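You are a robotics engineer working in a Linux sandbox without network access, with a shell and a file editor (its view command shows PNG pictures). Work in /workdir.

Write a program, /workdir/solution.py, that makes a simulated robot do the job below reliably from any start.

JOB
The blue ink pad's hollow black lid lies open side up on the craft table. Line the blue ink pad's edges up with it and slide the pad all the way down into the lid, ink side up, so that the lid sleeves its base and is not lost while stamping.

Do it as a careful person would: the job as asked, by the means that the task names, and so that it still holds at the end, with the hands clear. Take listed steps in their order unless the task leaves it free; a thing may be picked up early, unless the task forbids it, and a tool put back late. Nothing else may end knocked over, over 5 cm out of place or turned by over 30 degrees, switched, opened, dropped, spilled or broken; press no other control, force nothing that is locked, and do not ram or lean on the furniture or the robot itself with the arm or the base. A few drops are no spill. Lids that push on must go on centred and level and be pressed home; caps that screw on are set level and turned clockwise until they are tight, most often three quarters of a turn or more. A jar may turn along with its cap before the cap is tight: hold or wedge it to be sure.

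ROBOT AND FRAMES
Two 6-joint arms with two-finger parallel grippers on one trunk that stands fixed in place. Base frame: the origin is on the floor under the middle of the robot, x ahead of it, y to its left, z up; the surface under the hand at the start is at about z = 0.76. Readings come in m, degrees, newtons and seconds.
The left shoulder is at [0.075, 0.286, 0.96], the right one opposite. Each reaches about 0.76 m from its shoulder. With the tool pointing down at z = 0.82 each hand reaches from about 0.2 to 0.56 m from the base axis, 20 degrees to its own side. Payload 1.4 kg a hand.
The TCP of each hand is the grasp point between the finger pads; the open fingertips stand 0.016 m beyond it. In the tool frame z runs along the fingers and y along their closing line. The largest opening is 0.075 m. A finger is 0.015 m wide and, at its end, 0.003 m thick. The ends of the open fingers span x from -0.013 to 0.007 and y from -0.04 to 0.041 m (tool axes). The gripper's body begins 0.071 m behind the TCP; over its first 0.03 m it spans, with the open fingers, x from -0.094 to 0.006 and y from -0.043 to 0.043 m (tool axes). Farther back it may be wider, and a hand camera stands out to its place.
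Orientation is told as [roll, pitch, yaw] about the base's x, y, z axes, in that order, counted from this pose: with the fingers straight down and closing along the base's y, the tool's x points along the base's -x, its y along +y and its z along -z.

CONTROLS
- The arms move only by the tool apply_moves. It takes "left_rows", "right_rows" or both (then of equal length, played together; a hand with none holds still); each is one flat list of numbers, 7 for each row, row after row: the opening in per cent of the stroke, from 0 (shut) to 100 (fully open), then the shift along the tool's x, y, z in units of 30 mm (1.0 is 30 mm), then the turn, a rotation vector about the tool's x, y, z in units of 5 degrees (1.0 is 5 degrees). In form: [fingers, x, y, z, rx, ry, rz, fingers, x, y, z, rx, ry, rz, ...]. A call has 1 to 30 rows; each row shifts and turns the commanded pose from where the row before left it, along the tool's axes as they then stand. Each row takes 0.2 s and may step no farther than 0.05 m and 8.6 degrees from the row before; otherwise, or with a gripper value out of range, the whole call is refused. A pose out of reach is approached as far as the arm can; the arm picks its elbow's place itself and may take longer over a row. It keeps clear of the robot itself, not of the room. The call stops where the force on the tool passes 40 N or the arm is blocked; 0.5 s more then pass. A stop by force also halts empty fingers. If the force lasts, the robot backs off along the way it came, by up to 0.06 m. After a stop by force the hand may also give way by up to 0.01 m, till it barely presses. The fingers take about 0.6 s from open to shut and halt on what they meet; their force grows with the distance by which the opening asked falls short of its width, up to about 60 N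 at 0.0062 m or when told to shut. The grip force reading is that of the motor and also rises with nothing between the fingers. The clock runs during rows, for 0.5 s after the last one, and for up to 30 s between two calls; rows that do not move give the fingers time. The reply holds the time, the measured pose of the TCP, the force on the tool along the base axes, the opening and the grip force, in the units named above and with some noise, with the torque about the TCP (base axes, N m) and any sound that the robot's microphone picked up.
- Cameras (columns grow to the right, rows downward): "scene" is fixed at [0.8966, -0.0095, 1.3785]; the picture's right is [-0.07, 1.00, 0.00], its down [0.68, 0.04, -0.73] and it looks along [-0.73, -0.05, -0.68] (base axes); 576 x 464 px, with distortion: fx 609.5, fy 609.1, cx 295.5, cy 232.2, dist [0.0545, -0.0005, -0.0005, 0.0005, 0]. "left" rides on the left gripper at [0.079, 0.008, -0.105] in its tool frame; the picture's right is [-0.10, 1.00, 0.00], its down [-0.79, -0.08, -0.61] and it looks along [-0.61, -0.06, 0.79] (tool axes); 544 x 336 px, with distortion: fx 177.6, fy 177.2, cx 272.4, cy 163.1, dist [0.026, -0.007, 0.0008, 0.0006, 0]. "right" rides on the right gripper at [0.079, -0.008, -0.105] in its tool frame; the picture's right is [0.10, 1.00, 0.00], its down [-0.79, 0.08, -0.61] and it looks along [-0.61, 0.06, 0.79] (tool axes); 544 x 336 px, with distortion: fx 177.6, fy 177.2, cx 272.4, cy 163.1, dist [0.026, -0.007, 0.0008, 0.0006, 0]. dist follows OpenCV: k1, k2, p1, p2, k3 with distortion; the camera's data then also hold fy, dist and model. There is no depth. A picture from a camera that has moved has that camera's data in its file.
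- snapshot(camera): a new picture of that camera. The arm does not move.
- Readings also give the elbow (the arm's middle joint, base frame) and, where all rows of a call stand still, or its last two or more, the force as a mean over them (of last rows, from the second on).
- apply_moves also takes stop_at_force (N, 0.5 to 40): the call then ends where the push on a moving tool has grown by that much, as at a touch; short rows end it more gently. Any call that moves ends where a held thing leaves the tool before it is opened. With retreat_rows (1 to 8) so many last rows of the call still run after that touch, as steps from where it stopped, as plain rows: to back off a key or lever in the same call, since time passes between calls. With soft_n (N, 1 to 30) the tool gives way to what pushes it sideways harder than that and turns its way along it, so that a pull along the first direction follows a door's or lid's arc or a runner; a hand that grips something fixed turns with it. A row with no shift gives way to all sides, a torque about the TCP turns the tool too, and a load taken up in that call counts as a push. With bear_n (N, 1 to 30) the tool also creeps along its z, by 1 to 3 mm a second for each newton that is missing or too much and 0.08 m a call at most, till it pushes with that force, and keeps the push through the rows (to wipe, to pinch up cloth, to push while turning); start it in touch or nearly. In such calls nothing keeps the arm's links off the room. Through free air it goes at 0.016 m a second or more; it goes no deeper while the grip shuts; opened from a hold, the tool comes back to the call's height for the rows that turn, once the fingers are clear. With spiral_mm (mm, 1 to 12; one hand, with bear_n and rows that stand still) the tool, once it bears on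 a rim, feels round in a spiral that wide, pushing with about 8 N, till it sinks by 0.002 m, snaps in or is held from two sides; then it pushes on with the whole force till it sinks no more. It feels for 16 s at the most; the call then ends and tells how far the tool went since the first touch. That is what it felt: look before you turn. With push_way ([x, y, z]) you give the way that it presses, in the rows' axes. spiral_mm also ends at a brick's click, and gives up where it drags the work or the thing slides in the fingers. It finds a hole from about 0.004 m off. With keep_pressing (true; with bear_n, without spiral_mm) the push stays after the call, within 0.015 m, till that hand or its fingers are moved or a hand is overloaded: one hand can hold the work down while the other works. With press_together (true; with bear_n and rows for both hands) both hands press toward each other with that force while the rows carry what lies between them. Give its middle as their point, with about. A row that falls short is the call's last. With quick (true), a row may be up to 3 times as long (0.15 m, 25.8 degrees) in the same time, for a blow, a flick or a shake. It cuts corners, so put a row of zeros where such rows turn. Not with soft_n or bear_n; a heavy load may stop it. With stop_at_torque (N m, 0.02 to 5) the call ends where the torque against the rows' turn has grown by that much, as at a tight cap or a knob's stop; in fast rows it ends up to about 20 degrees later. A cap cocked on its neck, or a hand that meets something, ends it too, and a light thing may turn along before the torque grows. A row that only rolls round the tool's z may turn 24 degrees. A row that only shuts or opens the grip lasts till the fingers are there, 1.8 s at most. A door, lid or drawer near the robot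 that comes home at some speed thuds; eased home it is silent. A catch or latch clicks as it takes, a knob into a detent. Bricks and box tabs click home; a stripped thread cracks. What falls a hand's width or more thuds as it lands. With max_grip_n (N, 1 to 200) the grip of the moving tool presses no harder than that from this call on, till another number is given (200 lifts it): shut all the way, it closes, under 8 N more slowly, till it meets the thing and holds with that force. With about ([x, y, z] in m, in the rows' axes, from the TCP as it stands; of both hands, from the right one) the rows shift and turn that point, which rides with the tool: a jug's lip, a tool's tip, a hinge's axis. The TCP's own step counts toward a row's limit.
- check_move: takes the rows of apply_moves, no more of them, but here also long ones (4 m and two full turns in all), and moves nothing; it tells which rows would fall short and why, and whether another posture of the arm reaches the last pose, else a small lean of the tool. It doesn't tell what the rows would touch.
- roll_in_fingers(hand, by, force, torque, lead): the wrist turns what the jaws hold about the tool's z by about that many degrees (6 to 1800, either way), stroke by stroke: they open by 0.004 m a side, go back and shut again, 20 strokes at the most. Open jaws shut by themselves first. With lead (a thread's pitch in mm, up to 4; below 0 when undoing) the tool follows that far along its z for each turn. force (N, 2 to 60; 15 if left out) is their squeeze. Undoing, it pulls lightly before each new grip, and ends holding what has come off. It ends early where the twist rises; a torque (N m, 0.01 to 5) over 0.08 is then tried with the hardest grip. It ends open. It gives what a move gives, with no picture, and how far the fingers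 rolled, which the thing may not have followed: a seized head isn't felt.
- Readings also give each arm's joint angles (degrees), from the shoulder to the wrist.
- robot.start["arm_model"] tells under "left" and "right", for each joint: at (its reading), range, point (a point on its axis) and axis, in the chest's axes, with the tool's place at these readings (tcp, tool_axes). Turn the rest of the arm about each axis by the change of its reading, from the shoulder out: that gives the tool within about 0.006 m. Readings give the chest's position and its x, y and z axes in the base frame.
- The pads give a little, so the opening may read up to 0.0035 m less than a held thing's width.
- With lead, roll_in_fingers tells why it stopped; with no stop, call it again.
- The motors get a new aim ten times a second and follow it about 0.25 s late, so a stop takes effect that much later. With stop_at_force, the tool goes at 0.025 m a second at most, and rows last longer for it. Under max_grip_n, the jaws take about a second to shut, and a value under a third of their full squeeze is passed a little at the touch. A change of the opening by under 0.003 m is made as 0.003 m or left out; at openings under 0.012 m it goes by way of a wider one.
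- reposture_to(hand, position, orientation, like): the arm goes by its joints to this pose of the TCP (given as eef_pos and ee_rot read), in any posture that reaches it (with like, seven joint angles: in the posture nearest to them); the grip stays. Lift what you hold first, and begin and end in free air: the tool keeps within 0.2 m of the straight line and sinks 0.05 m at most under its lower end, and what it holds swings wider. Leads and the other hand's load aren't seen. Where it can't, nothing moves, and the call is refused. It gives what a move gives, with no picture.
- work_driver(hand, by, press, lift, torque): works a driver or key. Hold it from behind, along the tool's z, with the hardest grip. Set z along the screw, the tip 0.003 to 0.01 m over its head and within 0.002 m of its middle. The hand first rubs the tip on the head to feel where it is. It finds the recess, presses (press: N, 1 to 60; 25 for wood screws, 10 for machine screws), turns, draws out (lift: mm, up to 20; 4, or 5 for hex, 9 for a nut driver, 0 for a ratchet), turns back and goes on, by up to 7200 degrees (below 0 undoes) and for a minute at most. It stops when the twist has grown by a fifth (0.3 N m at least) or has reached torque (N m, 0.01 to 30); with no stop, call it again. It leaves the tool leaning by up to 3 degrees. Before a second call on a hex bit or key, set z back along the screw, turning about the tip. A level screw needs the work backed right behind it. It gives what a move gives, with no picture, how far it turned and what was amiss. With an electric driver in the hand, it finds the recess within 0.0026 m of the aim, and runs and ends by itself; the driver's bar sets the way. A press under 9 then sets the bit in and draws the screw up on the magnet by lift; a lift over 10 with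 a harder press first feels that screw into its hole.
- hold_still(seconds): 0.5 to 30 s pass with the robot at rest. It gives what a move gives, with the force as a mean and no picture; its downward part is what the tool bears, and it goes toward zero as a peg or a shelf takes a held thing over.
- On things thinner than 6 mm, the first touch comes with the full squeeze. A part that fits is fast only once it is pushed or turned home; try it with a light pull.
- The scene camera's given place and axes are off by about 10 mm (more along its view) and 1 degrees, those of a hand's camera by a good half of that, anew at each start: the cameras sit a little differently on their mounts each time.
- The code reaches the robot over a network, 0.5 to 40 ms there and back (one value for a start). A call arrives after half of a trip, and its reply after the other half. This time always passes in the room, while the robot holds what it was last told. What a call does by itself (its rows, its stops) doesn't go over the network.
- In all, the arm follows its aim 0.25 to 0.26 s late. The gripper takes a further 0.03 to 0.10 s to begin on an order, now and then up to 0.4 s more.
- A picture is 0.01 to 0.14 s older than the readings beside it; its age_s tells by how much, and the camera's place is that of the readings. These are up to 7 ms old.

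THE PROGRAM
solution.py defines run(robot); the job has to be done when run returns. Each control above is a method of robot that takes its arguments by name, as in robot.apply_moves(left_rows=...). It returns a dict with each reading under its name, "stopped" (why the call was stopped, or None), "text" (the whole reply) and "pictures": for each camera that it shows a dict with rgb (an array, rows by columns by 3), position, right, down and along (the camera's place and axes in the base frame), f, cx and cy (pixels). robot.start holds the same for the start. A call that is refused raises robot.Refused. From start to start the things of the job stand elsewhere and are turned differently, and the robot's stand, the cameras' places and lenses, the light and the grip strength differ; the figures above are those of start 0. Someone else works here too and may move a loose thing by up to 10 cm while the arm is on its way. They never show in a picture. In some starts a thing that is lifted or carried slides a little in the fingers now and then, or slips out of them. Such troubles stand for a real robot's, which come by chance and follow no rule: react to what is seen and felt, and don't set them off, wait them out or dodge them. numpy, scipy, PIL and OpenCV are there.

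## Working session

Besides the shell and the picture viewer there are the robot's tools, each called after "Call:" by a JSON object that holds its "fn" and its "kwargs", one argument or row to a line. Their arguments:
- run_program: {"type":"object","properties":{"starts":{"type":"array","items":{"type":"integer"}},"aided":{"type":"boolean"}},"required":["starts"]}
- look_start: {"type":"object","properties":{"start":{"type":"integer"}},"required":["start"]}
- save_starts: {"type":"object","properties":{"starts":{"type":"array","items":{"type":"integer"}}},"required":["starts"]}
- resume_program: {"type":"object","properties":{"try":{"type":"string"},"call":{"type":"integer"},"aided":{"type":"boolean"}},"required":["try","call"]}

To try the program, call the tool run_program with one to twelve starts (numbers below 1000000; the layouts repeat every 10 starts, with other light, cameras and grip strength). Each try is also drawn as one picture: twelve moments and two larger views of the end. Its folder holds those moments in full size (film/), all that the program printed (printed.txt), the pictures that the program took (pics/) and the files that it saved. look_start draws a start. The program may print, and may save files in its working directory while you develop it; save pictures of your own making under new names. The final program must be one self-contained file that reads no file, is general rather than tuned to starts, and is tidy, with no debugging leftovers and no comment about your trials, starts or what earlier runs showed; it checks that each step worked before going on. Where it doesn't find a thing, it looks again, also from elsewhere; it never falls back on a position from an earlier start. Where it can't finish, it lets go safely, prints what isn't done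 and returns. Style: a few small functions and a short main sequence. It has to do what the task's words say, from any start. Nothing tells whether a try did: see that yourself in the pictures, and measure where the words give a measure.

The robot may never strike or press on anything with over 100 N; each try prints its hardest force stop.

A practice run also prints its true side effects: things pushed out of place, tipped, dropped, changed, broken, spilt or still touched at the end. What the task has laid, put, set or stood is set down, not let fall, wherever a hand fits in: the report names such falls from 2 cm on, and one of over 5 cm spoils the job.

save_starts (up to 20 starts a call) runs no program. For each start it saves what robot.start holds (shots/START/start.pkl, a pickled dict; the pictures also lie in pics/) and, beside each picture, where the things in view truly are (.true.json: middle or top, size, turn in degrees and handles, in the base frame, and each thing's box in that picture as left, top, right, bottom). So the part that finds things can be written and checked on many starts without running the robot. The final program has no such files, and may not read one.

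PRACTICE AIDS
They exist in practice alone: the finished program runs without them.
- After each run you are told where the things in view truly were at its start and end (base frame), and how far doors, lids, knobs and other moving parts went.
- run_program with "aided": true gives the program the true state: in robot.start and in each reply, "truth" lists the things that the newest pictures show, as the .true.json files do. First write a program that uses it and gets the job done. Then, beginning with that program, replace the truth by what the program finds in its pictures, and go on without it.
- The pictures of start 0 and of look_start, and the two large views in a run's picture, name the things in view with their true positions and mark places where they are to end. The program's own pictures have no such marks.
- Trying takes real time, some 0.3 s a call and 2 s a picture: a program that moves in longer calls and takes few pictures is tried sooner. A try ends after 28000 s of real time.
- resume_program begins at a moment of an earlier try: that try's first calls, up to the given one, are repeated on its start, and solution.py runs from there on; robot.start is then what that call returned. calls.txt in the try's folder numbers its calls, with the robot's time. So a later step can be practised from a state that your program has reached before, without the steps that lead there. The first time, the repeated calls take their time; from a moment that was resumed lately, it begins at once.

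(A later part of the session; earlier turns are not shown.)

```bash
cd /workdir && cat dev/build.sh && wc -l dev/p1_vision.py dev/p2_arm.py dev/p3_job.py && cat dev/p3_job.py
```

```text
#!/bin/bash
cd /workdir/dev
if [ "$1" = final ]; then cat p1_vision.py p2_arm.py p3_job.py > ../solution.py; else cat p1_vision.py p2_arm.py p3_job.py debug.py $1 > ../solution.py; fi
python3 -c "import ast;ast.parse(open('../solution.py').read())"
  253 dev/p1_vision.py
  116 dev/p2_arm.py
  385 dev/p3_job.py
  754 total


# ---------------------------------------------------------------- planning

STAND_BACK = pose([0, 0, -0.06])  # from where the tool works to where it looks
HOLD = 0.005  # the fingertips' height over the pad's underside
LEAN, PITCH = rad([6.5, 3.5])  # the tilt that brings one corner of the pad in first
DIP = 0.005  # that corner's depth under the rim
INSET, TIGHT = np.array([0.004, 0.0035]), 0.001  # its gaps from the walls, open and shut
DRAG = 0.008  # how far the pad may draw the lid along
BEHIND = 0.008  # how far from the pad the fingertips come down to push it


def grasp(tilt, shift=0.0, height=HOLD):
    """The tool's pose in the frame of the pad, fingertips on the upper half of its base."""
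    tips = pose([shift, 0, height + 0.005 * abs(np.sin(tilt))])
    return tips @ DOWN @ pose(turn=[0, tilt, 0]) @ pose([0, 0, -TIP])


def stances(hand, pad, lid):
    """The tool's poses in the frame of the pad for looking and pushing, slanting ever more from the shoulder."""
    out = -apply(inv(pad), hand.shoulder)
    quarter = np.round(np.arctan2(out[1], out[0]) / rad(90)) * rad(90)
    level = pose(turn=between(pad, laid(pad, lid))[3:]) @ pose(turn=[0, 0, quarter])
    return [level @ grasp(-slant) for slant in rad([15, 25, 35, 45])]


def lookout(hand, pad, lid):
    """The least slanting stance from which the hand can look at the pad."""
    tools = stances(hand, pad, lid)
    return next((tool for tool in tools if hand.reaches(pad @ tool @ STAND_BACK)), tools[-1])


def tipped(side, lean, gaps, height):
    """The pad's pose in the frame of the lid, its low corner `height` over the rim and `gaps` from the walls."""
    spot = (LID[1, :2] - WALL - gaps) * [-1, side]
    return pose([*spot, RIM + height], [-side * lean, -PITCH, 0]) @ pose(BASE[1] * [1, -side, 0])


def way_in(hand, lid, tool):
    """Which long edge goes in first, and how far the pad must lean for the hand to reach; or None."""
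    side = np.sign(apply(inv(lid), hand.shoulder)[1])
    for lean in np.arange(LEAN, rad(40), rad(2)):
        if hand.reaches(lid @ tipped(side, lean, INSET, 0.009) @ tool):
            return side, lean
    return None


def beside(lid, points):
    """Whether all the points are beside or above the lid."""
    points = apply(inv(lid), points)
    return not ((abs(points[:, :2]) < LID[1, :2]).all(axis=1) & (points[:, 2] < RIM + 0.001)).any()


def finger_room(pad, lid):
    """Where along the pad, and how high, the open fingers can stand clear of the lid; or None."""
    x, y = np.meshgrid([-0.009, 0, 0.009], [-0.042, -0.038, -0.034, 0.034, 0.038, 0.042])
    for height in HOLD + np.array([0, 0.001, 0.002]):
        for shift in (0, 0.012, -0.012, 0.024, -0.024, 0.036, -0.036):
            if beside(lid, apply(pad, np.c_[x.ravel() + shift, y.ravel(), np.full(x.size, height)])):
                return shift, height
    return None


def holds(hand, pad, lid):
    """The grasps with which this hand can do the job, each with its cost."""
    room = finger_room(pad, lid)
    for tilt in rad(np.arange(-30, 31, 10)) if room else ():
        tool = grasp(tilt, *room)
        way = hand.reaches(pose([0, 0, 0.04]) @ pad @ tool) and way_in(hand, facing(lid, pad), tool)
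        if way:
            yield way[1] + 0.15 * abs(tilt), hand, pad, tool


def pushes(hand, pad, lid, wish, least, turn):
    """The pushes along the pad's axes that the hand can make: direction, length and the tool's pose on the pad.

    The fingertips stand off-centre by as much as takes out the pad's turn.
    """
    x, y = np.meshgrid([-0.009, 0, 0.009], [-0.009, 0, 0.009])
    tips = np.c_[x.ravel(), y.ravel(), np.full(x.size, HOLD)]
    for axis in np.array([[1, 0, 0], [-1, 0, 0], [0, 1, 0], [0, -1, 0]]):
        way = laid(pad, lid)[:3, :3] @ axis
        length = max(wish @ way, least)
        aside = np.cross([0, 0, 1], axis) * np.clip(turn * BASE[1, 1] ** 2 / length, -0.022, 0.022)
        behind = pose(aside - axis * (BASE[1] + 0.0075 + BEHIND))
        for tool in stances(hand, pad, lid) if beside(lid, apply(pad @ behind, tips)) else ():
            if all(hand.reaches(pose(d) @ pad @ behind @ tool) for d in ([0, 0, 0.04], (BEHIND + length) * way)):
                yield way, length, behind @ tool
                break


def overlap(pad, lid):
    """Whether the pad covers a part of the lid or nearly touches it."""
    return all((abs(apply(inv(B), A[:3, 3])[:2]) < LID[1, :2] + abs((inv(B) @ A)[:2, :2]) @ LID[1, :2] + 0.01).all()
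               for A, B in ((pad, lid), (lid, pad)))


def seated(pad, lid):
    """Whether the pad lies level on the lid's floor, between its walls."""
    under = apply(inv(lid) @ pad, corners(BASE)[::2])
    return (abs(under[:, :2]) < LID[1, :2] + 0.001).all() and under[:, 2].max() < RIM / 2


# ---------------------------------------------------------------- the job

class Job:
    """What is known of the pad and the lid, and the steps that bring them together."""

    def __init__(self, robot):
        self.robot = robot
        self.hands = [Hand(robot, side) for side in ("left", "right")]
        self.hand = self.pad = self.lid = None
        self.tool = self.held = None  # the tool's planned pose on the pad; the pad's pose in the fingers
        self.spot = None  # where the pad last lay on the table
        self.side = 0  # which of its long edges is the low one

    def views(self):
        """Pictures of the table, from ever more places."""
        if self.hand:
            yield self.hand.look()
        for hand in self.hands:
            hand.park()
        yield View(self.robot.snapshot(camera="scene")["pictures"]["scene"])
        for x, y in ((0.40, 0.05), (0.33, 0.16), (0.46, 0.16)):
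            for hand in self.hands:
                hand.go(pose([x, y * np.sign(hand.shoulder[1]), TABLE + 0.17]) @ DOWN)
                view = hand.look()
                hand.park()
                yield view

    def find(self):
        """Rough places of the pad and the lid; a lid that does not show lies under the pad."""
        pad = lid = None
        for view in self.views():
            pad = search(view, pad_edges) if pad is None else pad
            if pad is not None and self.lid is not None and overlap(pad, self.lid):
                lid = self.lid
            lid = search(view, lid_edges) if lid is None else lid
            if pad is not None and lid is not None:
                break
        if pad is None:
            raise Trouble("the pad is nowhere to be seen")
        self.pad, self.lid = pad, pad if lid is None else lid

    def choose(self):
        """Settle on the hand and the grasp that suit the job best; whether there is one."""
        ways = [way for hand in self.hands for end in (self.pad, self.pad @ HALF_TURN) for way in holds(hand, end, self.lid)]
        if ways:
            _, self.hand, self.pad, self.tool = min(ways, key=lambda way: way[0] + rad(1) * (way[1] is not self.hand))
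        else:
            self.hand = min(self.hands, key=lambda h: norm(h.shoulder - self.pad[:3, 3]) + 0.03 * (h is not self.hand))
            self.tool = lookout(self.hand, self.pad, self.lid)
        self.lid = facing(self.lid, self.pad)
        return bool(ways)

    def hover(self, place):
        for hand in self.hands:
            if hand is not self.hand or norm(between(hand.tcp, place)[3:]) > rad(120):
                hand.park()
        self.hand.go(place)

    def calibrate(self, place):
        """Look at the open fingers here, and round about if they do not stand out."""
        for x, y in ((0, 0), (-0.03, 0.08), (-0.03, -0.08), (-0.09, 0), (0, 0.04), (0, -0.04)):
            if self.hand.mount_share < 0.85 and self.hand.reaches(pose([x, y, 0]) @ place):
                self.hover(pose([x, y, 0]) @ place)
                self.hand.calibrate()
        if not self.hand.mount_share:
            raise Trouble("the fingers cannot be made out")

    def inspect(self):
        """Measure the pad, and the lid if it is under it, from close above; whether the pad is seated."""
        place = self.pad @ self.tool @ STAND_BACK
        if not self.hand.mount_share:
            self.calibrate(place)
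        self.hover(place)
        view = self.hand.look()
        pad = track(view, pad_edges, spread(20, 15, 5, 5), self.pad)
        if pad is None:
            raise Trouble("the pad is not where it was")
        self.pad, self.lid = pad, pad @ inv(self.pad) @ self.lid
        if not overlap(pad, self.lid):
            self.lid = laid(self.lid, pad)
            return False
        view.hide_pad(pad)
        lid = track(view, lid_edges, spread(15, 10, 4, 5), self.lid, laid(pad, self.lid), pad @ pose([0, 0, -WALL]))
        lid = search(view, lid_edges) if lid is None else lid
        if lid is None:
            return False
        self.lid = facing(lid, pad)
        return seated(pad, lid)

    def follow(self, doubt):
        pad = track(self.hand.look(), pad_edges, doubt, self.pad)
        if pad is None:
            raise Trouble("the pad is not where it was")
        self.pad = pad

    def come_down(self, tool):
        """Lower the tool to this pose on the pad, measuring the pad anew on the way."""
        for height, within in ((0.035, 0.005), (0.02, 0.003), (0.011, 0.002), (0.004, 0.002), (0, 0.0013)):
            self.hand.go(self.pad @ pose([0, 0, height]) @ tool, within, step=0.006)
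            self.follow(spread(3, 3, 0.7, 1))

    def take(self):
        """Grip the pad by its base and lift it just over the height of the rim."""
        hand = self.hand
        self.come_down(self.tool)
        if not overlap(self.pad, self.lid):
            self.spot, self.lid = self.pad, laid(self.lid, self.pad)
            self.lid[2, 3] = self.pad[2, 3]
        elif self.spot is None:
            self.spot = laid(self.pad, self.lid)
        hand.grip(0)
        if abs(hand.width - 2 * BASE[1, 1]) > 0.003 or abs(between(self.pad @ self.tool, hand.tcp)[2]) > 0.003:
            raise Trouble("the fingers did not close on the upper half of the pad's base")
        self.held = inv(hand.tcp) @ self.pad
        hand.go(pose([0, 0, 0.022]) @ hand.tcp, 0.003, step=0.006)

    def corner(self):
        """The gaps between the pad's low corner and the lid's two walls there, and the corner's depth."""
        pad = inv(self.lid) @ self.pad
        corner = apply(pad, BASE[1] * [-1, self.side, 0])
        depth = RIM - corner[2]
        return LID[1, :2] - WALL - (corner[:2] + max(depth, 0) * pad[:2, 2]) * [-1, self.side], depth

    def watch(self, doubt):
        """Measure the pad in the hand and the lid anew; whether the lid is still about where it was."""
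        view, tcp = self.hand.look(), self.hand.tcp
        pad = track(view, pad_edges, np.r_[0.003, 0.0007, 0.0015, rad([0.3, 2, 0.4])], tcp @ self.held)
        if pad is None or self.hand.width < 2 * BASE[1, 1] - 0.004:
            raise Trouble("the pad slipped out of the fingers")
        self.pad, self.held = pad, inv(tcp) @ pad
        view.hide_pad(pad)
        gaps, depth = self.corner()
        drawn = [self.lid @ pose([*np.minimum(gaps, 0) * [1, -self.side], 0])] if depth > 0 else []
        near = track(view, lid_edges, doubt, self.lid, *drawn)
        lid = search(view, lid_edges) if near is None else near
        if lid is None:
            raise Trouble("the lid is not to be seen")
        self.lid = facing(lid, self.lid)
        return near is not None

    def carry(self):
        """Bring the pad over the lid from the side, from where the lid can be seen."""
        for _ in range(3):
            for aside, height, doubt in ((0.085, 0.016, spread(15, 8, 0.8, 4)), (0.045, 0.012, spread(4, 2, 0.7, 1)),
                                         (0.018, 0.010, spread(2, 1, 0.4, 0.7)), (0, 0.008, spread(2, 1, 0.4, 0.7)),
                                         (0, 0.004, spread(2, 1, 0.4, 0.7))):
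                way = way_in(self.hand, self.lid, inv(self.held))
                if way is None:
                    raise Trouble("the lid is out of reach with this grip")
                self.side = way[0]
                place = self.lid @ tipped(*way, INSET - [0, aside], height)
                self.hand.go(place @ inv(self.held), 0.004 if aside else 0.002, step=0.008)
                if not self.watch(doubt):
                    break
            else:
                return
        raise Trouble("the lid does not stay in its place")

    def step(self, gaps, down=0.0):
        """Move the low corner to these gaps from the walls, with the pad's edges parallel to the lid's."""
        hand, lid = self.hand, self.lid
        corner = apply(inv(lid) @ self.pad, BASE[1] * [-1, self.side, 0])
        shift = np.r_[(self.corner()[0] - gaps) * [-1, self.side], -down]
        turn = between(laid(self.pad, lid), lid)[3:]
        move = lid @ pose(corner + shift, turn) @ pose(-corner) @ inv(lid)
        hand.swing(between(hand.tcp, move @ hand.tcp), 0 if down else 2, 0.003)
        if not self.watch(spread(2, 0.7, 0.25, 1)):
            raise Trouble("the lid got away from the pad")

    def line_up(self):
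        """Dip the low corner into the lid, and slide it on till the pad's edges lie against the walls."""
        start = self.lid
        tips = apply(inv(self.lid) @ self.hand.tcp, np.vstack(finger_points(FINGER, self.hand.width)))
        room = tips[:, 2].min() - RIM + self.corner()[1]
        dip, lowered = np.clip(room - 0.002, 0.003, DIP), 0
        for _ in range(10):
            gaps, depth = self.corner()
            if depth < 0.002 and lowered < 0.018:
                lowered += dip - depth
                self.step(np.where(gaps < TIGHT, INSET, np.minimum(gaps, INSET)), dip - depth)
            elif depth < 0.001:
                raise Trouble("the pad's corner does not go into the lid")
            elif (gaps < TIGHT).all() or norm(between(start, self.lid)[:2]) > DRAG:
                return
            else:
                self.step(np.where(gaps < TIGHT, gaps, -0.0005))

    def push(self, way, length, tool):
        """Slide the pad that way with the shut fingertips, and stop early if it sinks."""
        hand = self.hand
        hand.grip(0)
        self.come_down(tool)
        start, target = self.pad, pose(BEHIND * way) @ self.pad @ tool
        for _ in range(4 + int(length / 0.010)):
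            slid = (self.pad - start)[:3, 3]
            step = min(0.012, length - way @ slid)
            if step < 0.001 or slid[2] < -0.0025:
                break
            self.pad, target = pose(step * way) @ self.pad, pose(step * way) @ target
            hand.go(target, 0.003, step=0.006)
            self.follow(spread(6, 3, 3, 3))
        hand.go(pose([0, 0, 0.02] - BEHIND * way) @ hand.tcp, step=0.006)
        hand.go(self.pad @ lookout(hand, self.pad, self.lid) @ STAND_BACK)

    def nudge(self):
        """Slide a pad that cannot be gripped: home if it lies on the lid, else past the lid toward the shoulder."""
        hand, pad, lid = self.hand, self.pad, self.lid
        offset, home, nearer = between(lid, pad), (lid - pad)[:3, 3], (hand.shoulder - pad[:3, 3]) * [1, 1, 0]
        on_top = (abs(offset[:2]) < LID[1, :2]).all()
        if on_top and abs(offset[5]) < rad(20):
            wish = home + 0.03 * (pad - lid)[:3, 2]
            ways = list(pushes(hand, pad, lid, wish, 0.003, offset[5]))
        elif overlap(pad, lid) or norm(nearer) > 0.45:
            wish = 0.04 * nearer / norm(nearer) - 0.1 * home
            ways = [(way, length, tool) for way, length, tool in pushes(hand, pad, lid, wish, 0.04, 0)
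                    if on_top or way @ home < 0 or not overlap(pose(length * way) @ pad, lid)]
        else:
            raise Trouble("the lid is out of reach")
        if not ways:
            raise Trouble("there is no getting behind the pad")
        self.push(*max(ways, key=lambda choice: wish @ choice[0]))

    def set_down(self):
        """Put the pad back on the table, clear of the lid, if it is still held."""
        hand = self.hand
        if self.held is not None and hand.width > 2 * BASE[1, 1] - 0.004:
            spot = facing(self.spot, self.pad)
            away = (spot - self.lid)[:3, 3] * [1, 1, 0] - [0.01, 0, 0]
            while overlap(spot, self.lid):
                spot = pose(0.005 * away / norm(away)) @ spot
            for place in (pose([0, 0, 0.02]) @ hand.tcp, *(spot @ pose([0, 0, z]) @ inv(self.held) for z in (0.024, 0.004))):
                hand.go(place, 0.004, step=0.008)

    def let_go(self):
        """Open the fingers and lift them clear; empty ones are lifted first."""
        self.held = None
        if self.hand.width < BASE[1, 1]:
            with suppress(Trouble):
                self.hand.rise(0.06)
        self.hand.grip(100)
        self.hand.rise(0.08)

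    def back_off(self):
        """Get the hand free and clear, whatever else goes wrong."""
        for step in (self.set_down, self.let_go) if self.hand else ():
            with suppress(Trouble):
                step()

    def attempt(self):
        """Look, and do what is left to do; whether the pad was found seated."""
        self.find()
        self.choose()
        if self.inspect():
            return True
        grippable = self.choose()
        if self.inspect():
            return True
        if grippable:
            self.take()
            self.carry()
            self.line_up()
        else:
            self.nudge()
        self.let_go()
        return False


def run(robot):
    job, done = Job(robot), False
    for _ in range(20):
        try:
            done = job.attempt()
        except Trouble as trouble:
            print(f"Starting over: {trouble}.")
            job.back_off()
        if done:
            break
    for hand in job.hands:
        with suppress(Trouble):
            hand.park()
    print("The pad is seated in its lid." if done else "Not done: the pad is not seated in its lid.")
```

```bash
cd /workdir && cat dev/p2_arm.py
```

```text
# ---------------------------------------------------------------- moving

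BEND = 38  # the least bend of the elbow, in degrees
LEAP = np.array([30, 20, 0, 20, 20, 20, 90])
SQUEEZE = 40


class Hand:
    """One arm with its gripper and its camera."""

    def __init__(self, robot, side):
        self.robot, self.side = robot, side
        self.model = {key: np.array(value, float) for key, value in robot.start["arm_model"][side].items()}
        self.chest = np.eye(4)
        self.chest[:3, :3], self.chest[:3, 3] = np.transpose(robot.start["chest axes"]), robot.start["chest position"]
        self.shoulder = apply(self.chest, self.model["point"][0])
        self.home = pose([0.28, np.sign(self.shoulder[1]) * 0.40, 0.98]) @ DOWN
        self.opening, self.mount, self.mount_share, self.backdrop = 100, np.eye(4), 0, 0
        self.read(robot.start)

    def read(self, reply):
        turn = Rotation.from_euler("xyz", reply[self.side + "_ee_rot"], degrees=True).as_rotvec()
        self.tcp = pose(reply[self.side + "_eef_pos"], turn) @ DOWN
        self.joints = np.array(reply[self.side + "_joint angles"])
        self.width = reply[self.side + "_gripper_width"]

    def chain(self, joints):
        """The tool's pose at these joint angles, and its motion (in its axes) per degree of each."""
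        T, axes, points = self.chest, [], []
        for axis, point, change in zip(self.model["axis"], self.model["point"], joints - self.model["at"]):
            axes.append(T[:3, :3] @ axis)
            points.append(apply(T, point))
            turn = pose(point, axis * rad(change))
            T = T @ turn @ pose(-point)
        T = T @ pose(self.model["tcp"], Rotation.from_matrix(self.model["tool_axes"].T).as_rotvec())
        return T, rad(np.hstack([np.cross(axes, T[:3, 3] - points) @ T[:3, :3], axes @ T[:3, :3]]).T)

    def shoulder_turn(self, d):
        """How far the shoulder turns, forward and down, for a small shift and turn of the tool."""
        return np.linalg.lstsq(self.chain(self.joints)[1], d, rcond=1e-6)[0][1]

    def reaches(self, target):
        """Whether the arm gets there with its elbow still bent and no joint at its end."""
        joints = np.array([0.0, 50, 0, 70, 60, 90, 0])
        for _ in range(12):
            T, J = self.chain(joints)
            error = between(T, target)
            if norm(error) < 1e-3:
                low, high = self.model["range"].T
                inside = abs((joints - (low + high) / 2 + 180) % 360 - 180) <= np.maximum((high - low) / 2 - 4, 1e-3)
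                return inside.all() and joints[3] > BEND
            change = np.linalg.lstsq(J, error, rcond=1e-6)[0]
            joints = joints + np.clip(change, -LEAP, LEAP)
        return False

    def play(self, rows, **options):
        try:
            reply = self.robot.apply_moves(**{self.side + "_rows": np.ravel(rows).tolist()}, **options)
        except self.robot.Refused as refusal:
            raise Trouble(f"a move was refused: {refusal}")
        self.read(reply)
        if reply["stopped"]:
            raise Trouble(f"the {self.side} arm was stopped: {reply['stopped']}")

    def shift(self, d, step):
        count = int(np.ceil(max(norm(d[:3]) / step, norm(d[3:]) / (4 * step), 1)))
        d = d / count
        rows = [[self.opening, *(d[:3] @ pose(turn=k * d[3:])[:3, :3] / 0.03), *(d[3:] / rad(5))] for k in range(count)]
        for first in range(0, count, 30):
            self.play(rows[first:first + 30])

    def swing(self, d, most, step):
        """Shift the tool a little.  The shoulder sticks, so the wrist nods in its place, by up to `most` degrees."""
        nod = np.r_[0, 0, 0, self.chain(self.joints)[1][3:, 1]]
        self.shift(d - nod * np.clip(self.shoulder_turn(d) / self.shoulder_turn(nod), -most, most), step)

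    def go(self, target, within=0.01, step=0.02):
        """Move straight to the pose, and make up for the joints' lag till the readings are that near."""
        self.shift(between(self.tcp, target), step)
        for _ in range(6):
            error = between(self.tcp, target)
            if norm(error[:3]) < within and norm(error[3:]) < rad(0.9) + 2 * within:
                return
            self.swing(error, 0.7, step)
        if norm(between(self.tcp, target)[:3]) > within + 0.01:
            raise Trouble(f"the {self.side} hand did not get to its place")

    def grip(self, opening):
        self.opening = opening
        self.play([[opening, 0, 0, 0, 0, 0, 0]] * 3, max_grip_n=SQUEEZE)

    def rise(self, height):
        if self.tcp[2, 3] < TABLE + height - 0.01:
            self.go(pose([0, 0, TABLE + height - self.tcp[2, 3]]) @ self.tcp)

    def park(self):
        if norm(between(self.tcp, self.home)[:3]) > 0.03:
            self.rise(0.1)
            self.go(self.home, within=0.03, step=0.03)

    def look(self):
        view = View(self.robot.snapshot(camera=self.side)["pictures"][self.side], self.mount)
        parts = finger_points(np.vstack([FINGER, FINGER_ROOT]), self.width) + [corners(PALM)]
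        view.hidden = [apply(self.tcp, part) for part in parts]
        return view

    def calibrate(self):
        """Find out from the open fingers, against the brightest backdrop seen so far, how the camera sits."""
        view = View(self.robot.snapshot(camera=self.side)["pictures"][self.side])
        view.bright = self.backdrop = np.maximum(view.bright, self.backdrop)
        for reach in (20, 14, 7):
            fingers, _, share = fit(view, finger_edges, self.tcp, spread(5, 5, 0.6, 0.6), reach)
            if share > max(0.65, self.mount_share) and norm(between(self.tcp, fingers)[3:]) < rad(3):
                self.mount, self.mount_share = inv(view.pose) @ self.tcp @ inv(fingers) @ view.pose, share
```

```bash
cd /workdir && cat dev/p1_vision.py
```

```text
"""Seat the blue ink pad in its upturned lid.

The hand camera measures the fingers, the pad and the lid by their outlines.  The pad is
taken by the upper half of its base, dipped into the lid corner first, slid against the
lid's walls till the edges line up, and let down.  A last look tells whether it lies on the
lid's floor; if it does not, it is taken again or slid home with the fingertips.

Poses are 4x4 matrices in the frame of the arm's readings.  The frame of a thing has its
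origin in the middle of its underside, x along its length and z up.
"""
from contextlib import suppress

import cv2
import numpy as np
from scipy.ndimage import map_coordinates
from scipy.spatial.transform import Rotation

inv, norm, rad = np.linalg.inv, np.linalg.norm, np.radians

TABLE = 0.76
BASE = np.array([[-0.053, -0.034, 0.0], [0.053, 0.034, 0.0105]])
FELT = np.array([[-0.050, -0.0308, 0.0105], [0.050, 0.0308, 0.0135]])
LID = np.array([[-0.0555, -0.0365, 0.0], [0.0555, 0.0365, 0.0104]])
RIM, WALL = LID[1, 2], 0.0014
STROKE, TIP = 0.075, 0.016
# A finger's outline as the hand camera sees it (tool axes, y from the finger's inner face).
FINGER = np.array([[7.1, 14.0, -28.2], [6.9, 7.5, -12.0], [6.4, 2.8, 16.0],
                   [5.6, 0.3, 16.0], [-5.9, -0.1, 14.4], [-36.2, 1.2, -20.5]]) / 1000
FINGER_ROOT = np.array([[8, 32, -62], [-80, 32, -62], [-80, 0, -62]]) / 1000
PALM = np.array([[-0.094, -0.06, -0.1], [0.008, 0.06, -0.06]])
DOWN = np.diag([-1.0, 1.0, -1.0, 1.0])
HALF_TURN = np.diag([-1.0, -1.0, 1.0, 1.0])


class Trouble(Exception):
    """A step did not work out; the job goes on from a fresh look."""


# ---------------------------------------------------------------- geometry

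def pose(shift=(0, 0, 0), turn=(0, 0, 0)):
    T = np.eye(4)
    T[:3, :3], T[:3, 3] = Rotation.from_rotvec(turn).as_matrix(), shift
    return T


def between(A, B):
    """Shift and turn (six numbers, in A's axes) that lead from pose A to pose B."""
    D = inv(A) @ B
    return np.r_[D[:3, 3], Rotation.from_matrix(D[:3, :3]).as_rotvec()]


def moved(T, d):
    return T @ pose(d[:3], d[3:])


def apply(T, points):
    return np.asarray(points) @ T[:3, :3].T + T[:3, 3]


def corners(box):
    return np.array([[x, y, z] for x in box[:, 0] for y in box[:, 1] for z in box[:, 2]])


def laid(T, other):
    """The same place and heading, flat on the table that the other thing lies on."""
    D = inv(other) @ T
    return other @ pose([*D[:2, 3], 0], [0, 0, np.arctan2(D[1, 0], D[0, 0])])


def facing(T, like):
    """The same pose of the pad or the lid, with that end ahead which points the way `like` does."""
    return T if T[:3, 0] @ like[:3, 0] > 0 else T @ HALF_TURN


def spread(xy, z, tilt, yaw):
    """How far a pose may be off: millimetres across and up, degrees of tilt and yaw."""
    return np.r_[np.array([xy, xy, z]) / 1000, rad([tilt, tilt, yaw])]


# ---------------------------------------------------------------- seeing

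class View:
    """A picture with its camera; `hidden` lists the point clouds that block the view."""

    def __init__(self, picture, mount=np.eye(4)):
        axes = np.array([picture["right"], picture["down"], picture["along"]]).T
        self.pose = pose(picture["position"], Rotation.from_matrix(axes).as_rotvec()) @ mount
        self.eye = self.pose[:3, 3]
        self.picture, self.hidden = picture, []
        light = (255 * (picture["rgb"] / 255.0) ** 1.6).astype(np.float32)
        self.bright = light[..., :2].mean(axis=2)
        cast = max(1, np.median(light[..., 2] / (self.bright + 1)))
        self.not_blue = cast * self.bright - light[..., 2]

    def project(self, points):
        p = (points - self.eye) @ self.pose[:3, :3]
        x, y = (np.clip(p[..., k] / np.maximum(p[..., 2], 1e-3), -2, 2) for k in (0, 1))
        k1, k2, p1, p2, k3 = self.picture["dist"]
        r2 = np.minimum(x * x + y * y, 4)
        gain = 1 + r2 * (k1 + r2 * (k2 + r2 * k3))
        u = x * gain + 2 * p1 * x * y + p2 * (r2 + 2 * x * x)
        v = y * gain + 2 * p2 * x * y + p1 * (r2 + 2 * y * y)
        return np.stack([u * self.picture["f"] + self.picture["cx"],
                         v * self.picture["fy"] + self.picture["cy"]], axis=-1)

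    def hide_pad(self, pad):
        self.hidden.append(apply(pad, np.vstack([corners(BASE), corners(FELT)])))

    def clear(self, pixels):
        """Which pixels lie in the picture and beside all that blocks the view."""
        free = ((pixels > 2) & (pixels < np.array(self.bright.shape[::-1]) - 3)).all(axis=-1)
        for cloud in self.hidden:
            hull = cv2.convexHull(self.project(cloud).astype(np.float32))[:, 0].astype(float)
            side = np.roll(hull, -1, axis=0) - hull
            out = np.c_[side[:, 1], -side[:, 0]] / (norm(side, axis=1)[:, None] + 1e-9)
            free &= (pixels @ out.T - (hull * out).sum(axis=1)).max(axis=-1) > 1.0
        return free


def along_line(a, b, gap):
    """Points on the line from a to b, each with the line's direction."""
    n = max(2, int(norm(b - a) / gap))
    return np.c_[a + np.outer((np.arange(n) + 1) / (n + 1), b - a), np.tile((b - a) / norm(b - a), (n, 1))]


def outline(view, T, points):
    """Points round the silhouette of a convex thing, running clockwise in the picture."""
    ring = points[cv2.convexHull(view.project(apply(T, points)).astype(np.float32), returnPoints=False)[:, 0]]
    return np.vstack([along_line(a, b, 0.0015) for a, b in zip(ring, np.roll(ring, -1, axis=0))])


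def lid_edges(view, T):
    return view.bright, outline(view, T, corners(LID))


def pad_edges(view, T):
    return view.not_blue, outline(view, T, corners(FELT)[1::2])


def finger_points(points, width):
    return [(points + [0, width / 2, 0]) * [1, side, 1] for side in (-1, 1)]


def finger_edges(view, T):
    first, second = finger_points(FINGER, STROKE)
    lines = [along_line(a, b, 0.0012) for f in (first, second[::-1]) for a, b in zip(f, f[1:])]
    return view.bright, np.vstack(lines)


def find_steps(image, pixels, out, reach):
    """Place and height of the steepest rise of the image near each pixel, going outward."""
    way = np.arange(-reach - 2, reach + 2.1, 0.25)
    spots = pixels[:, None] + way[:, None] * out[:, None]
    profile = sum(map_coordinates(image, (spots + k * out[:, None, ::-1] * [1, -1]).T[::-1], order=1,
                                  mode="nearest").T for k in (-0.7, 0, 0.7)) / 3
    rise = (profile[:, 8:] - profile[:, :-8] + profile[:, 6:-2] - profile[:, 2:-6]) / 2
    best = rise[:, 4:-4].argmax(axis=1)
    near = np.take_along_axis(rise, best[:, None] + np.arange(9), axis=1)
    weight = np.maximum(near - 0.6 * near[:, 4:5], 0) + 1e-9
    offset = way[best + 8] + weight @ np.linspace(-1, 1, 9) / weight.sum(axis=1)
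    return pixels + offset[:, None] * out, np.where((best > 0) & (best < 8 * reach), near[:, 4], 0)


def match_edges(view, T, edges, reach):
    """Model points, their outward normals, the edge found for each, and how many are in view."""
    image, line = edges(view, T)
    pixels = view.project(apply(T, line[:, :3]))
    ahead = view.project(apply(T, line[:, :3] + 1e-4 * line[:, 3:])) - pixels
    out = ahead[:, ::-1] * [1, -1] / (norm(ahead, axis=1)[:, None] + 1e-12)
    found, rise = find_steps(image, pixels, out, reach)
    shown = view.clear(pixels)
    faint = 0.35 if edges is pad_edges else 1  # the hand's shadow falls on the felt
    good = shown & view.clear(found) & (rise > faint * max(4, 0.2 * np.percentile(rise, 90)))
    return line[good, :3], out[good], found[good], shown.sum()


def fit(view, edges, guess, doubt, reach=4):
    """The pose that lays the edges on the picture, how many points agree, and their share."""
    T = guess
    for r in [r for r in (20, 14, 10, 7, 5, 4, 3) if r <= reach] + [2, 2]:
        points, out, found, shown = match_edges(view, T, edges, r)

        def miss(T):
            return ((view.project(apply(T, points)) - found) * out).sum(axis=1)

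        for _ in range(3):
            error = miss(T)
            J = np.stack([(miss(moved(T, 1e-5 * e)) - error) / 1e-5 for e in np.eye(6)], axis=1)
            scale = max(0.4, r / 4)
            weight = 0.4 / (scale ** 2 + error ** 2)
            H = J.T @ (J * weight[:, None]) + np.diag(doubt ** -2.0)
            T = moved(T, -np.linalg.solve(H, J.T @ (weight * error) + between(guess, T) / doubt ** 2))
    agree = int((abs(miss(T)) < 0.7).sum())
    return T, agree, agree / max(1, shown)


def top_view(view, image, height, cell):
    """The picture laid onto a level plane: its values, where they are valid, and their places."""
    x, y = np.meshgrid(np.arange(0.15, 0.85, cell), np.arange(-0.5, 0.5, cell))
    places = np.stack([x, y, np.full_like(x, height)], axis=-1)
    pixels = view.project(places)
    flat = cv2.remap(image, pixels.astype(np.float32), None, cv2.INTER_LINEAR)
    steep = view.eye[2] - height > 0.35 * norm(places - view.eye, axis=-1)
    return flat, (view.clear(pixels) & steep).astype(np.float32), places


def rectangles(view, image, box, cell=0.003):
    """Level poses where the image is low inside the box and high on all its sides, best first."""
    flat, valid, places = top_view(view, image, TABLE + box[:, 2].mean() + 0.003, cell)
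    x, y = np.meshgrid(*[np.arange(-28, 29) * cell] * 2)

    def mean(region):
        kernel = (region / region.sum()).astype(np.float32)
        seen = cv2.filter2D(valid, -1, kernel)
        return np.where(seen > 0.3, cv2.filter2D(flat * valid, -1, kernel) / np.maximum(seen, 0.3), np.nan)

    yaws, scores = rad(np.arange(0, 180, 7.5)), []
    for yaw in yaws:
        u, v = x * np.cos(yaw) + y * np.sin(yaw), y * np.cos(yaw) - x * np.sin(yaw)
        beyond = np.maximum(abs(u) - box[1, 0], abs(v) - box[1, 1])
        sides = [(s * w - half == beyond) for w, half in zip((u, v), box[1]) for s in (-1, 1)]
        steps = [mean(side & (beyond > 0) & (beyond < 0.012)) - mean(side & (beyond < 0) & (beyond > -0.012))
                 for side in sides]
        scores.append(np.sort(np.nan_to_num(steps), axis=0).transpose(1, 2, 0) @ [0.4, 0.4, 0.1, 0.1])
    best, turn = np.max(scores, axis=0), np.argmax(scores, axis=0)
    peaks = np.argwhere((best == cv2.dilate(best, np.ones((15, 15)))) & (best > 0.5 * best.max()) & (best > 0.1))
    peaks = sorted(map(tuple, peaks), key=lambda p: -best[p])[:4]
    return [pose([*places[p][:2], TABLE], [0, 0, yaws[turn[p]]]) for p in peaks]


def track(view, edges, doubt, *guesses):
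    """The pose of a thing that should lie near one of the guesses, or None."""
    fits = [fit(view, edges, guess, doubt, reach) for guess in guesses for reach in (4, 10, 20)]
    T, agree, share = max(fits, key=lambda result: result[1] * result[2])
    return T if agree > 40 and share > 0.6 else None


def search(view, edges):
    """The pose of the pad or the lid, wherever it is in the view, or None."""
    blue = np.clip(-view.not_blue / (view.bright + 8), 0, 1)
    inked = edges is pad_edges
    guesses = rectangles(view, -blue, FELT) if inked else rectangles(view, np.log(view.bright + 8) + 2 * blue, LID)
    best, most = None, 90
    for guess in guesses:
        T, agree, share = fit(view, edges, guess, spread(20, 10, 2, 10), reach=14)
        face = view.project(apply(T, corners(FELT)[1::2] * [0.5, 0.5, 1]))
        colour = [view.picture["rgb"][int(v), int(u)] + 10.0 for u, v in face[view.clear(face)]]
        if agree * share ** 3 > most and colour:
            red, green, blue = np.median(colour, axis=0)
            if (blue > 1.4 * red) == inked and red < 1.4 * green:
                best, most = T, agree * share ** 3
    return best
```

```bash
cd /workdir && ls; ls runs 2>/dev/null | tail; cat dev/lg.py; cat dev/debug.py
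```

```text
dev
dev_v1
dev_v2
dev_v3
dev_v4
m0.png
m1.png
pics
runs
shots
solution.py
start0
v.png
z.png
021_start53
021_start54
021_start55
021_start57
022_start119
022_start40
022_start50
022_start57
022_start58
022_start61
"""compact log: lg.py run [from] [to]"""
import sys,re,numpy as np
L=open(f'/workdir/runs/{sys.argv[1]}/log.txt').read().splitlines();A=[x for x in sys.argv if x[0]!='-'];a=int(A[2]) if len(A)>2 else 0;b=int(A[3]) if len(A)>3 else 1e9
n=0;tr=''
for l in L:
    m=re.match(r' *#(\d+)',l)
    if m:n=int(m[1])
    if not a<=n<=b:continue
    if ' snap ' in l:
        q=re.findall(r'\[([-\d., ]+)\] yaw ([-\d.]+) tilt (\d+) z \[([\d.]+)',l);tr=''
        if len(q)==2:
            p,d=[np.array(eval(x[0])) for x in q];y=np.radians(float(q[1][1])+180);r=(p-d)*1000
            tr=f'TRUE d({r[0]*np.cos(y)+r[1]*np.sin(y):.0f},{-r[0]*np.sin(y)+r[1]*np.cos(y):.0f}) low {float(q[0][3])*1000-760:.0f} t{q[0][2]} dy{float(q[0][1])-float(q[1][1]):.0f} lid{(d[:2]*1000).round().astype(int)}'
    elif '# watch' in l: print(n,re.sub(r' +',' ',l[10:]).replace('[ ','[').replace('pad in lid','P').replace('tool in pad','H')[:150],tr)
    elif l.startswith('#'):
        if '-g' in sys.argv or ('-d' in sys.argv and ' draw ' in l): print(re.sub(r' +',' ',l))
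    elif l.startswith('    fit'):
        if '-f' in sys.argv: print(n,re.sub(r' +',' ',l))
    else: print(n,l[:160],tr if l.startswith('inside') else '')


# ================================================================ DEBUG (development builds only)
import pickle, time
import io, builtins
LOG = io.StringIO()
def print(*a):
    line = ' '.join(map(str, a)); LOG.write(line + '\n')
    if line.startswith(('Start', 'Not', 'The')): builtins.print(line)
np.set_printoptions(suppress=True, linewidth=200)
def show(d): return f'{(d[:3]*1000).round(1)} {np.degrees(d[3:]).round(1)}'
def showT(T): return show(between(np.eye(4), T))
DBG = dict(n=0, fits=[], hand=None)
class Spy:
    def __init__(s, robot): s.robot, s.start, s.Refused, s.n = robot, robot.start, robot.Refused, 0
    def __getattr__(s, name):
        def call(**kw):
            r = getattr(s.robot, name)(**kw); s.n += 1; DBG['n'] = s.n
            if name == 'snapshot':
                t = {t['name']: t for t in r.get('truth', [])}
                print(f'  #{s.n} snap {kw["camera"]}', *[f'{k}: {t[k]["centre"]} yaw {t[k]["yaw"]} tilt {t[k]["tilt"]} z {t[k]["foot_top_z"]}' for k in ('ink pad', 'ink pad lid') if k in t])
            else:
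                DBG['r'] = r
                for k in r:
                    if 'reach' in k or 'sound' in k or 'hear' in k: print('  !!', k, r[k])
            return r
        return call
_fit, _go, _grip, _run, _way_in = fit, Hand.go, Hand.grip, run, way_in
def fit(view, edges, guess, doubt, reach=4):
    T, a, s = _fit(view, edges, guess, doubt, reach)
    print(f'    fit {edges.__name__} r{reach} n {a} share {s:.2f} moved {show(between(guess, T))}')
    DBG['fits'].append(dict(n=DBG['n'], picture=view.picture, pose=view.pose, hidden=list(view.hidden), edges=edges.__name__, guess=guess, T=T, doubt=doubt, reach=reach, agree=a, share=s))
    return T, a, s
def go(self, target, *a, **k):
    n = DBG['n']
    try: _go(self, target, *a, **k)
    finally:
        r = DBG['r']
        print(f'#{DBG["n"]} t {r["time"]} go {self.side} {target[:3,3].round(4)} x{DBG["n"]-n} err {show(between(target, self.tcp))} F {r[self.side+"_force"]} w {self.width} elbow {self.joints[3]}')
def grip(self, o):
    _grip(self, o); print('grip', o, self.width, DBG['r'][self.side + '_finger_force'])
Hand.go, Hand.grip = go, grip
_watch, _inside, _choose = Job.watch, seated, Job.choose
def watch(self, doubt):
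    r = _watch(self, doubt); g, d = self.corner()
    print(f'  # watch {r} gaps {(g*1000).round(1)} depth {d*1000:.1f} lean 0 pad in lid {show(between(self.lid, self.pad))} tool in pad {show(between(DOWN, inv(self.held)))}')
    return r
def seated(pad, lid):
    r = _inside(pad, lid); print('inside', r, show(between(lid, pad)), 't', DBG['r']['time']); return r
def choose(self):
    r = _choose(self); print('choose', r, self.hand.side, showT(self.pad), showT(self.lid), show(between(DOWN, self.tool))); return r
_draw, _push = Job.step, Job.push
def draw(self, gaps, depth=0.0, *a):
    q = self.hand.joints.copy()
    try: _draw(self, gaps, depth, *a)
    finally: print(f'#{DBG["n"]} draw {(np.array(gaps)*1000).round(1)} {depth*1000:.1f} dq {(self.hand.joints-q).round(1)} elbow {self.hand.joints[3]} F {DBG["r"][self.hand.side+"_force"]}')
def push(self, way, length, tool):
    print('push', way.round(2), round(length*1000)); _push(self, way, length, tool); print('pushed')
_lu = Job.line_up
def lu(self):
    tips = apply(inv(self.lid) @ self.hand.tcp, np.vstack(finger_points(FINGER, self.hand.width)))
    print('room', round(1000*(tips[:, 2].min() - RIM + self.corner()[1]), 1)); _lu(self)
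Job.step, Job.push, Job.line_up = draw, push, lu
Job.watch, Job.choose = watch, choose
def run(robot):
    try: _run(Spy(robot))
    finally:
        pickle.dump(DBG['fits'], open('fits.pkl', 'wb'))
        open('log.txt', 'w').write(LOG.getvalue())
```

```bash
cd /workdir && python3 dev/lg.py 022_start57 -d | cut -c1-260; for r in runs/02[012]*; do echo $r $(grep -E '^room' $r/log.txt | tr '\n' ' ') $(grep -c 'push ' $r/log.txt); done
```

```text
3 choose True left [414.9 -53.2 758.9] [-1.  -0.1 45.7] [534.9  40.6 759.1] [-1.1 -0.4 75.6] [  0.   0. -21.] [0. 0. 0.] 
7 choose True left [412.  -49.  761.7] [-1.  -2.5 46.8] [530.2  47.  767.1] [-1.7 -2.2 76.6] [  0.   0. -21.] [0. 0. 0.] 
31 grip 0 0.0672 35.7 
38 True gaps [-1.2 -91.6] depth -16.4 lean 0 P [-3.1 92.1 32.8] [-6.1 -2.6 -1. ] H [-0.6 -0.2 -18.5] [-1. -0.1 0.1] TRUE d(-3,91) low 25 t7 dy-1 lid[530  49]
41 True gaps [7.2 -40.4] depth -13.6 lean 0 P [5.9 42.1 31.3] [-7. -3.4 0.1] H [-0.5 -0. -18.3] [-0.9 0. 0. ] TRUE d(6,43) low 23 t8 dy0 lid[530  49]
43 True gaps [5.6 -13.2] depth -9.6 lean 0 P [4.5 14.9 27.2] [-6.8 -3.4 0.2] H [-0.6 -0.2 -18.5] [-1. -0.1 0. ] TRUE d(4,16) low 19 t8 dy1 lid[530  49]
45 True gaps [4.5 4.4] depth -7.9 lean 0 P [3.1 -3. 25.4] [-6.9 -3.3 -0.1] H [-0.4 -0.4 -18.8] [-1.1 -0. 0.1] TRUE d(3,-2) low 18 t8 dy0 lid[530  49]
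47 True gaps [5.2 3.1] depth -5.1 lean 0 P [3.9 -1.6 22.4] [-6.2 -3.6 -0. ] H [-0.4 -0.2 -18.5] [-1.1 -0. 0.1] TRUE d(3,-1) low 15 t7 dy0 lid[530  49]
47 room 5.9 
49 True gaps [4.9 4.6] depth 1.4 lean 0 P [3.6 -3.2 16.1] [-6.2 -3.7 -0. ] H [-0.4 -0.3 -18.3] [-1.1 0. 0.1] TRUE d(4,-2) low 8 t7 dy0 lid[530  49]
#49 draw [4. 3.1] 8.9 dq [ 0.1 0.8 0. -0.1 -0.8 0.1 0. ] elbow 51.2 F [-4.3, 1.3, -0.2]
51 True gaps [4.7 3.6] depth 4.7 lean 0 P [3.7 -2.7 12.8] [-6.2 -3.7 -0. ] H [-0.3 -0.6 -18.6] [-1.1 -0. 0. ] TRUE d(4,-2) low 5 t7 dy0 lid[530  49]
#51 draw [4. 3.5] 2.5 dq [ 0.2 0. 0. 0.7 -0.7 0. 0. ] elbow 51.9 F [1.5, -1.0, 0.4]
53 True gaps [2.8 2.5] depth 5.8 lean 0 P [1.6 -2. 11.7] [-5.9 -3.9 -0.4] H [-0.1 -0.1 -18.6] [-1. 0. 0.] TRUE d(1,-1) low 4 t7 dy0 lid[529  49]
#53 draw [-0.5 -0.5] 0.0 dq [0.4 0.1 0. 0. 0.1 0. 0.1] elbow 51.9 F [6.7, -2.0, 0.1]
55 True gaps [2.2 2.1] depth 5.6 lean 0 P [0.7 -2.1 11.7] [-5.6 -3.8 -1. ] H [-0.3 -0.4 -18.5] [-1. -0. 0.] TRUE d(0,-1) low 4 t7 dy-1 lid[527  48]
#55 draw [-0.5 -0.5] 0.0 dq [0.3 0. 0. 0. 0.4 0. 0.4] elbow 51.9 F [6.8, -1.8, -0.6]
57 True gaps [1.1 2. ] depth 5.6 lean 0 P [-0.4 -2. 11.6] [-5.3 -3.9 -1. ] H [-0.8 -0.2 -18.9] [-1. 0. 0.] TRUE d(-1,-1) low 4 t6 dy-1 lid[526  46]
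#57 draw [-0.5 -0.5] 0.0 dq [0.4 0. 0. 0. 0.3 0. 1.4] elbow 51.9 F [2.8, -0.1, 0.9]
57 grip 100 0.075 0.2 
61 choose False left [527.5  42.  769. ] [-6.6 -7.  77.1] [527.7  40.4 761.2] [-1.1 -2.2 78.6] [ -0.1   1.6 -22.1] [ 6.7 -6.3 89.8] 
63 inside False [-0.3 -5.7  6. ] [-8.4 -0.7 -0.9] t 63.2 TRUE d(-0,-4) low 1 t8 dy-1 lid[518  47]
63 choose False left [525.5  39.6 770.1] [-8.8 -7.8 77.2] [520.2  41.  763.9] [-2.3 -1.5 78.3] [ -0.3   0.9 -22.1] [ 5.8 -4.6 89.7] 
65 inside False [-0.3 -5.8  6.1] [-8.9 -0.7 -0.8] t 64.3 TRUE d(-0,-4) low 1 t8 dy-1 lid[518  47]
65 push [-0.98  0.21 -0.03] 10 
65 grip 0 0.0 29.8 
90 pushed 
90 grip 100 0.0744 0.1 
92 choose False left [508.1  45.2 764.8] [-2.1 -2.  80.7] [520.2  41.8 763.2] [-1.9 -0.9 78.4] [ -0.3   3.9 -21.8] [ 11.7 -10.7  89.4] 
94 inside True [-0.7 -0.6  1.6] [-1.  -0.6  0.2] t 90.0 TRUE d(0,0) low 1 t0 dy0 lid[505  51]
96 The pad is seated in its lid. 
runs/020_start33 room 1.9 6
runs/020_start36 1
runs/020_start42 1
runs/020_start48 1
runs/020_start99 room 8.4 0
runs/021_start109 room 6.0 0
runs/021_start50 room 7.0 0
runs/021_start51 room 5.8 0
runs/021_start52 room 7.6 0
runs/021_start53 room 8.4 0
runs/021_start54 room 9.1 0
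runs/021_start55 room 7.3 0
runs/021_start57 room 2.7 1
runs/022_start119 room 7.2 0
runs/022_start40 room 6.2 0
runs/022_start50 room 7.9 0
runs/022_start57 room 5.9 1
runs/022_start58 room 6.6 0
runs/022_start61 room 6.0 0
```

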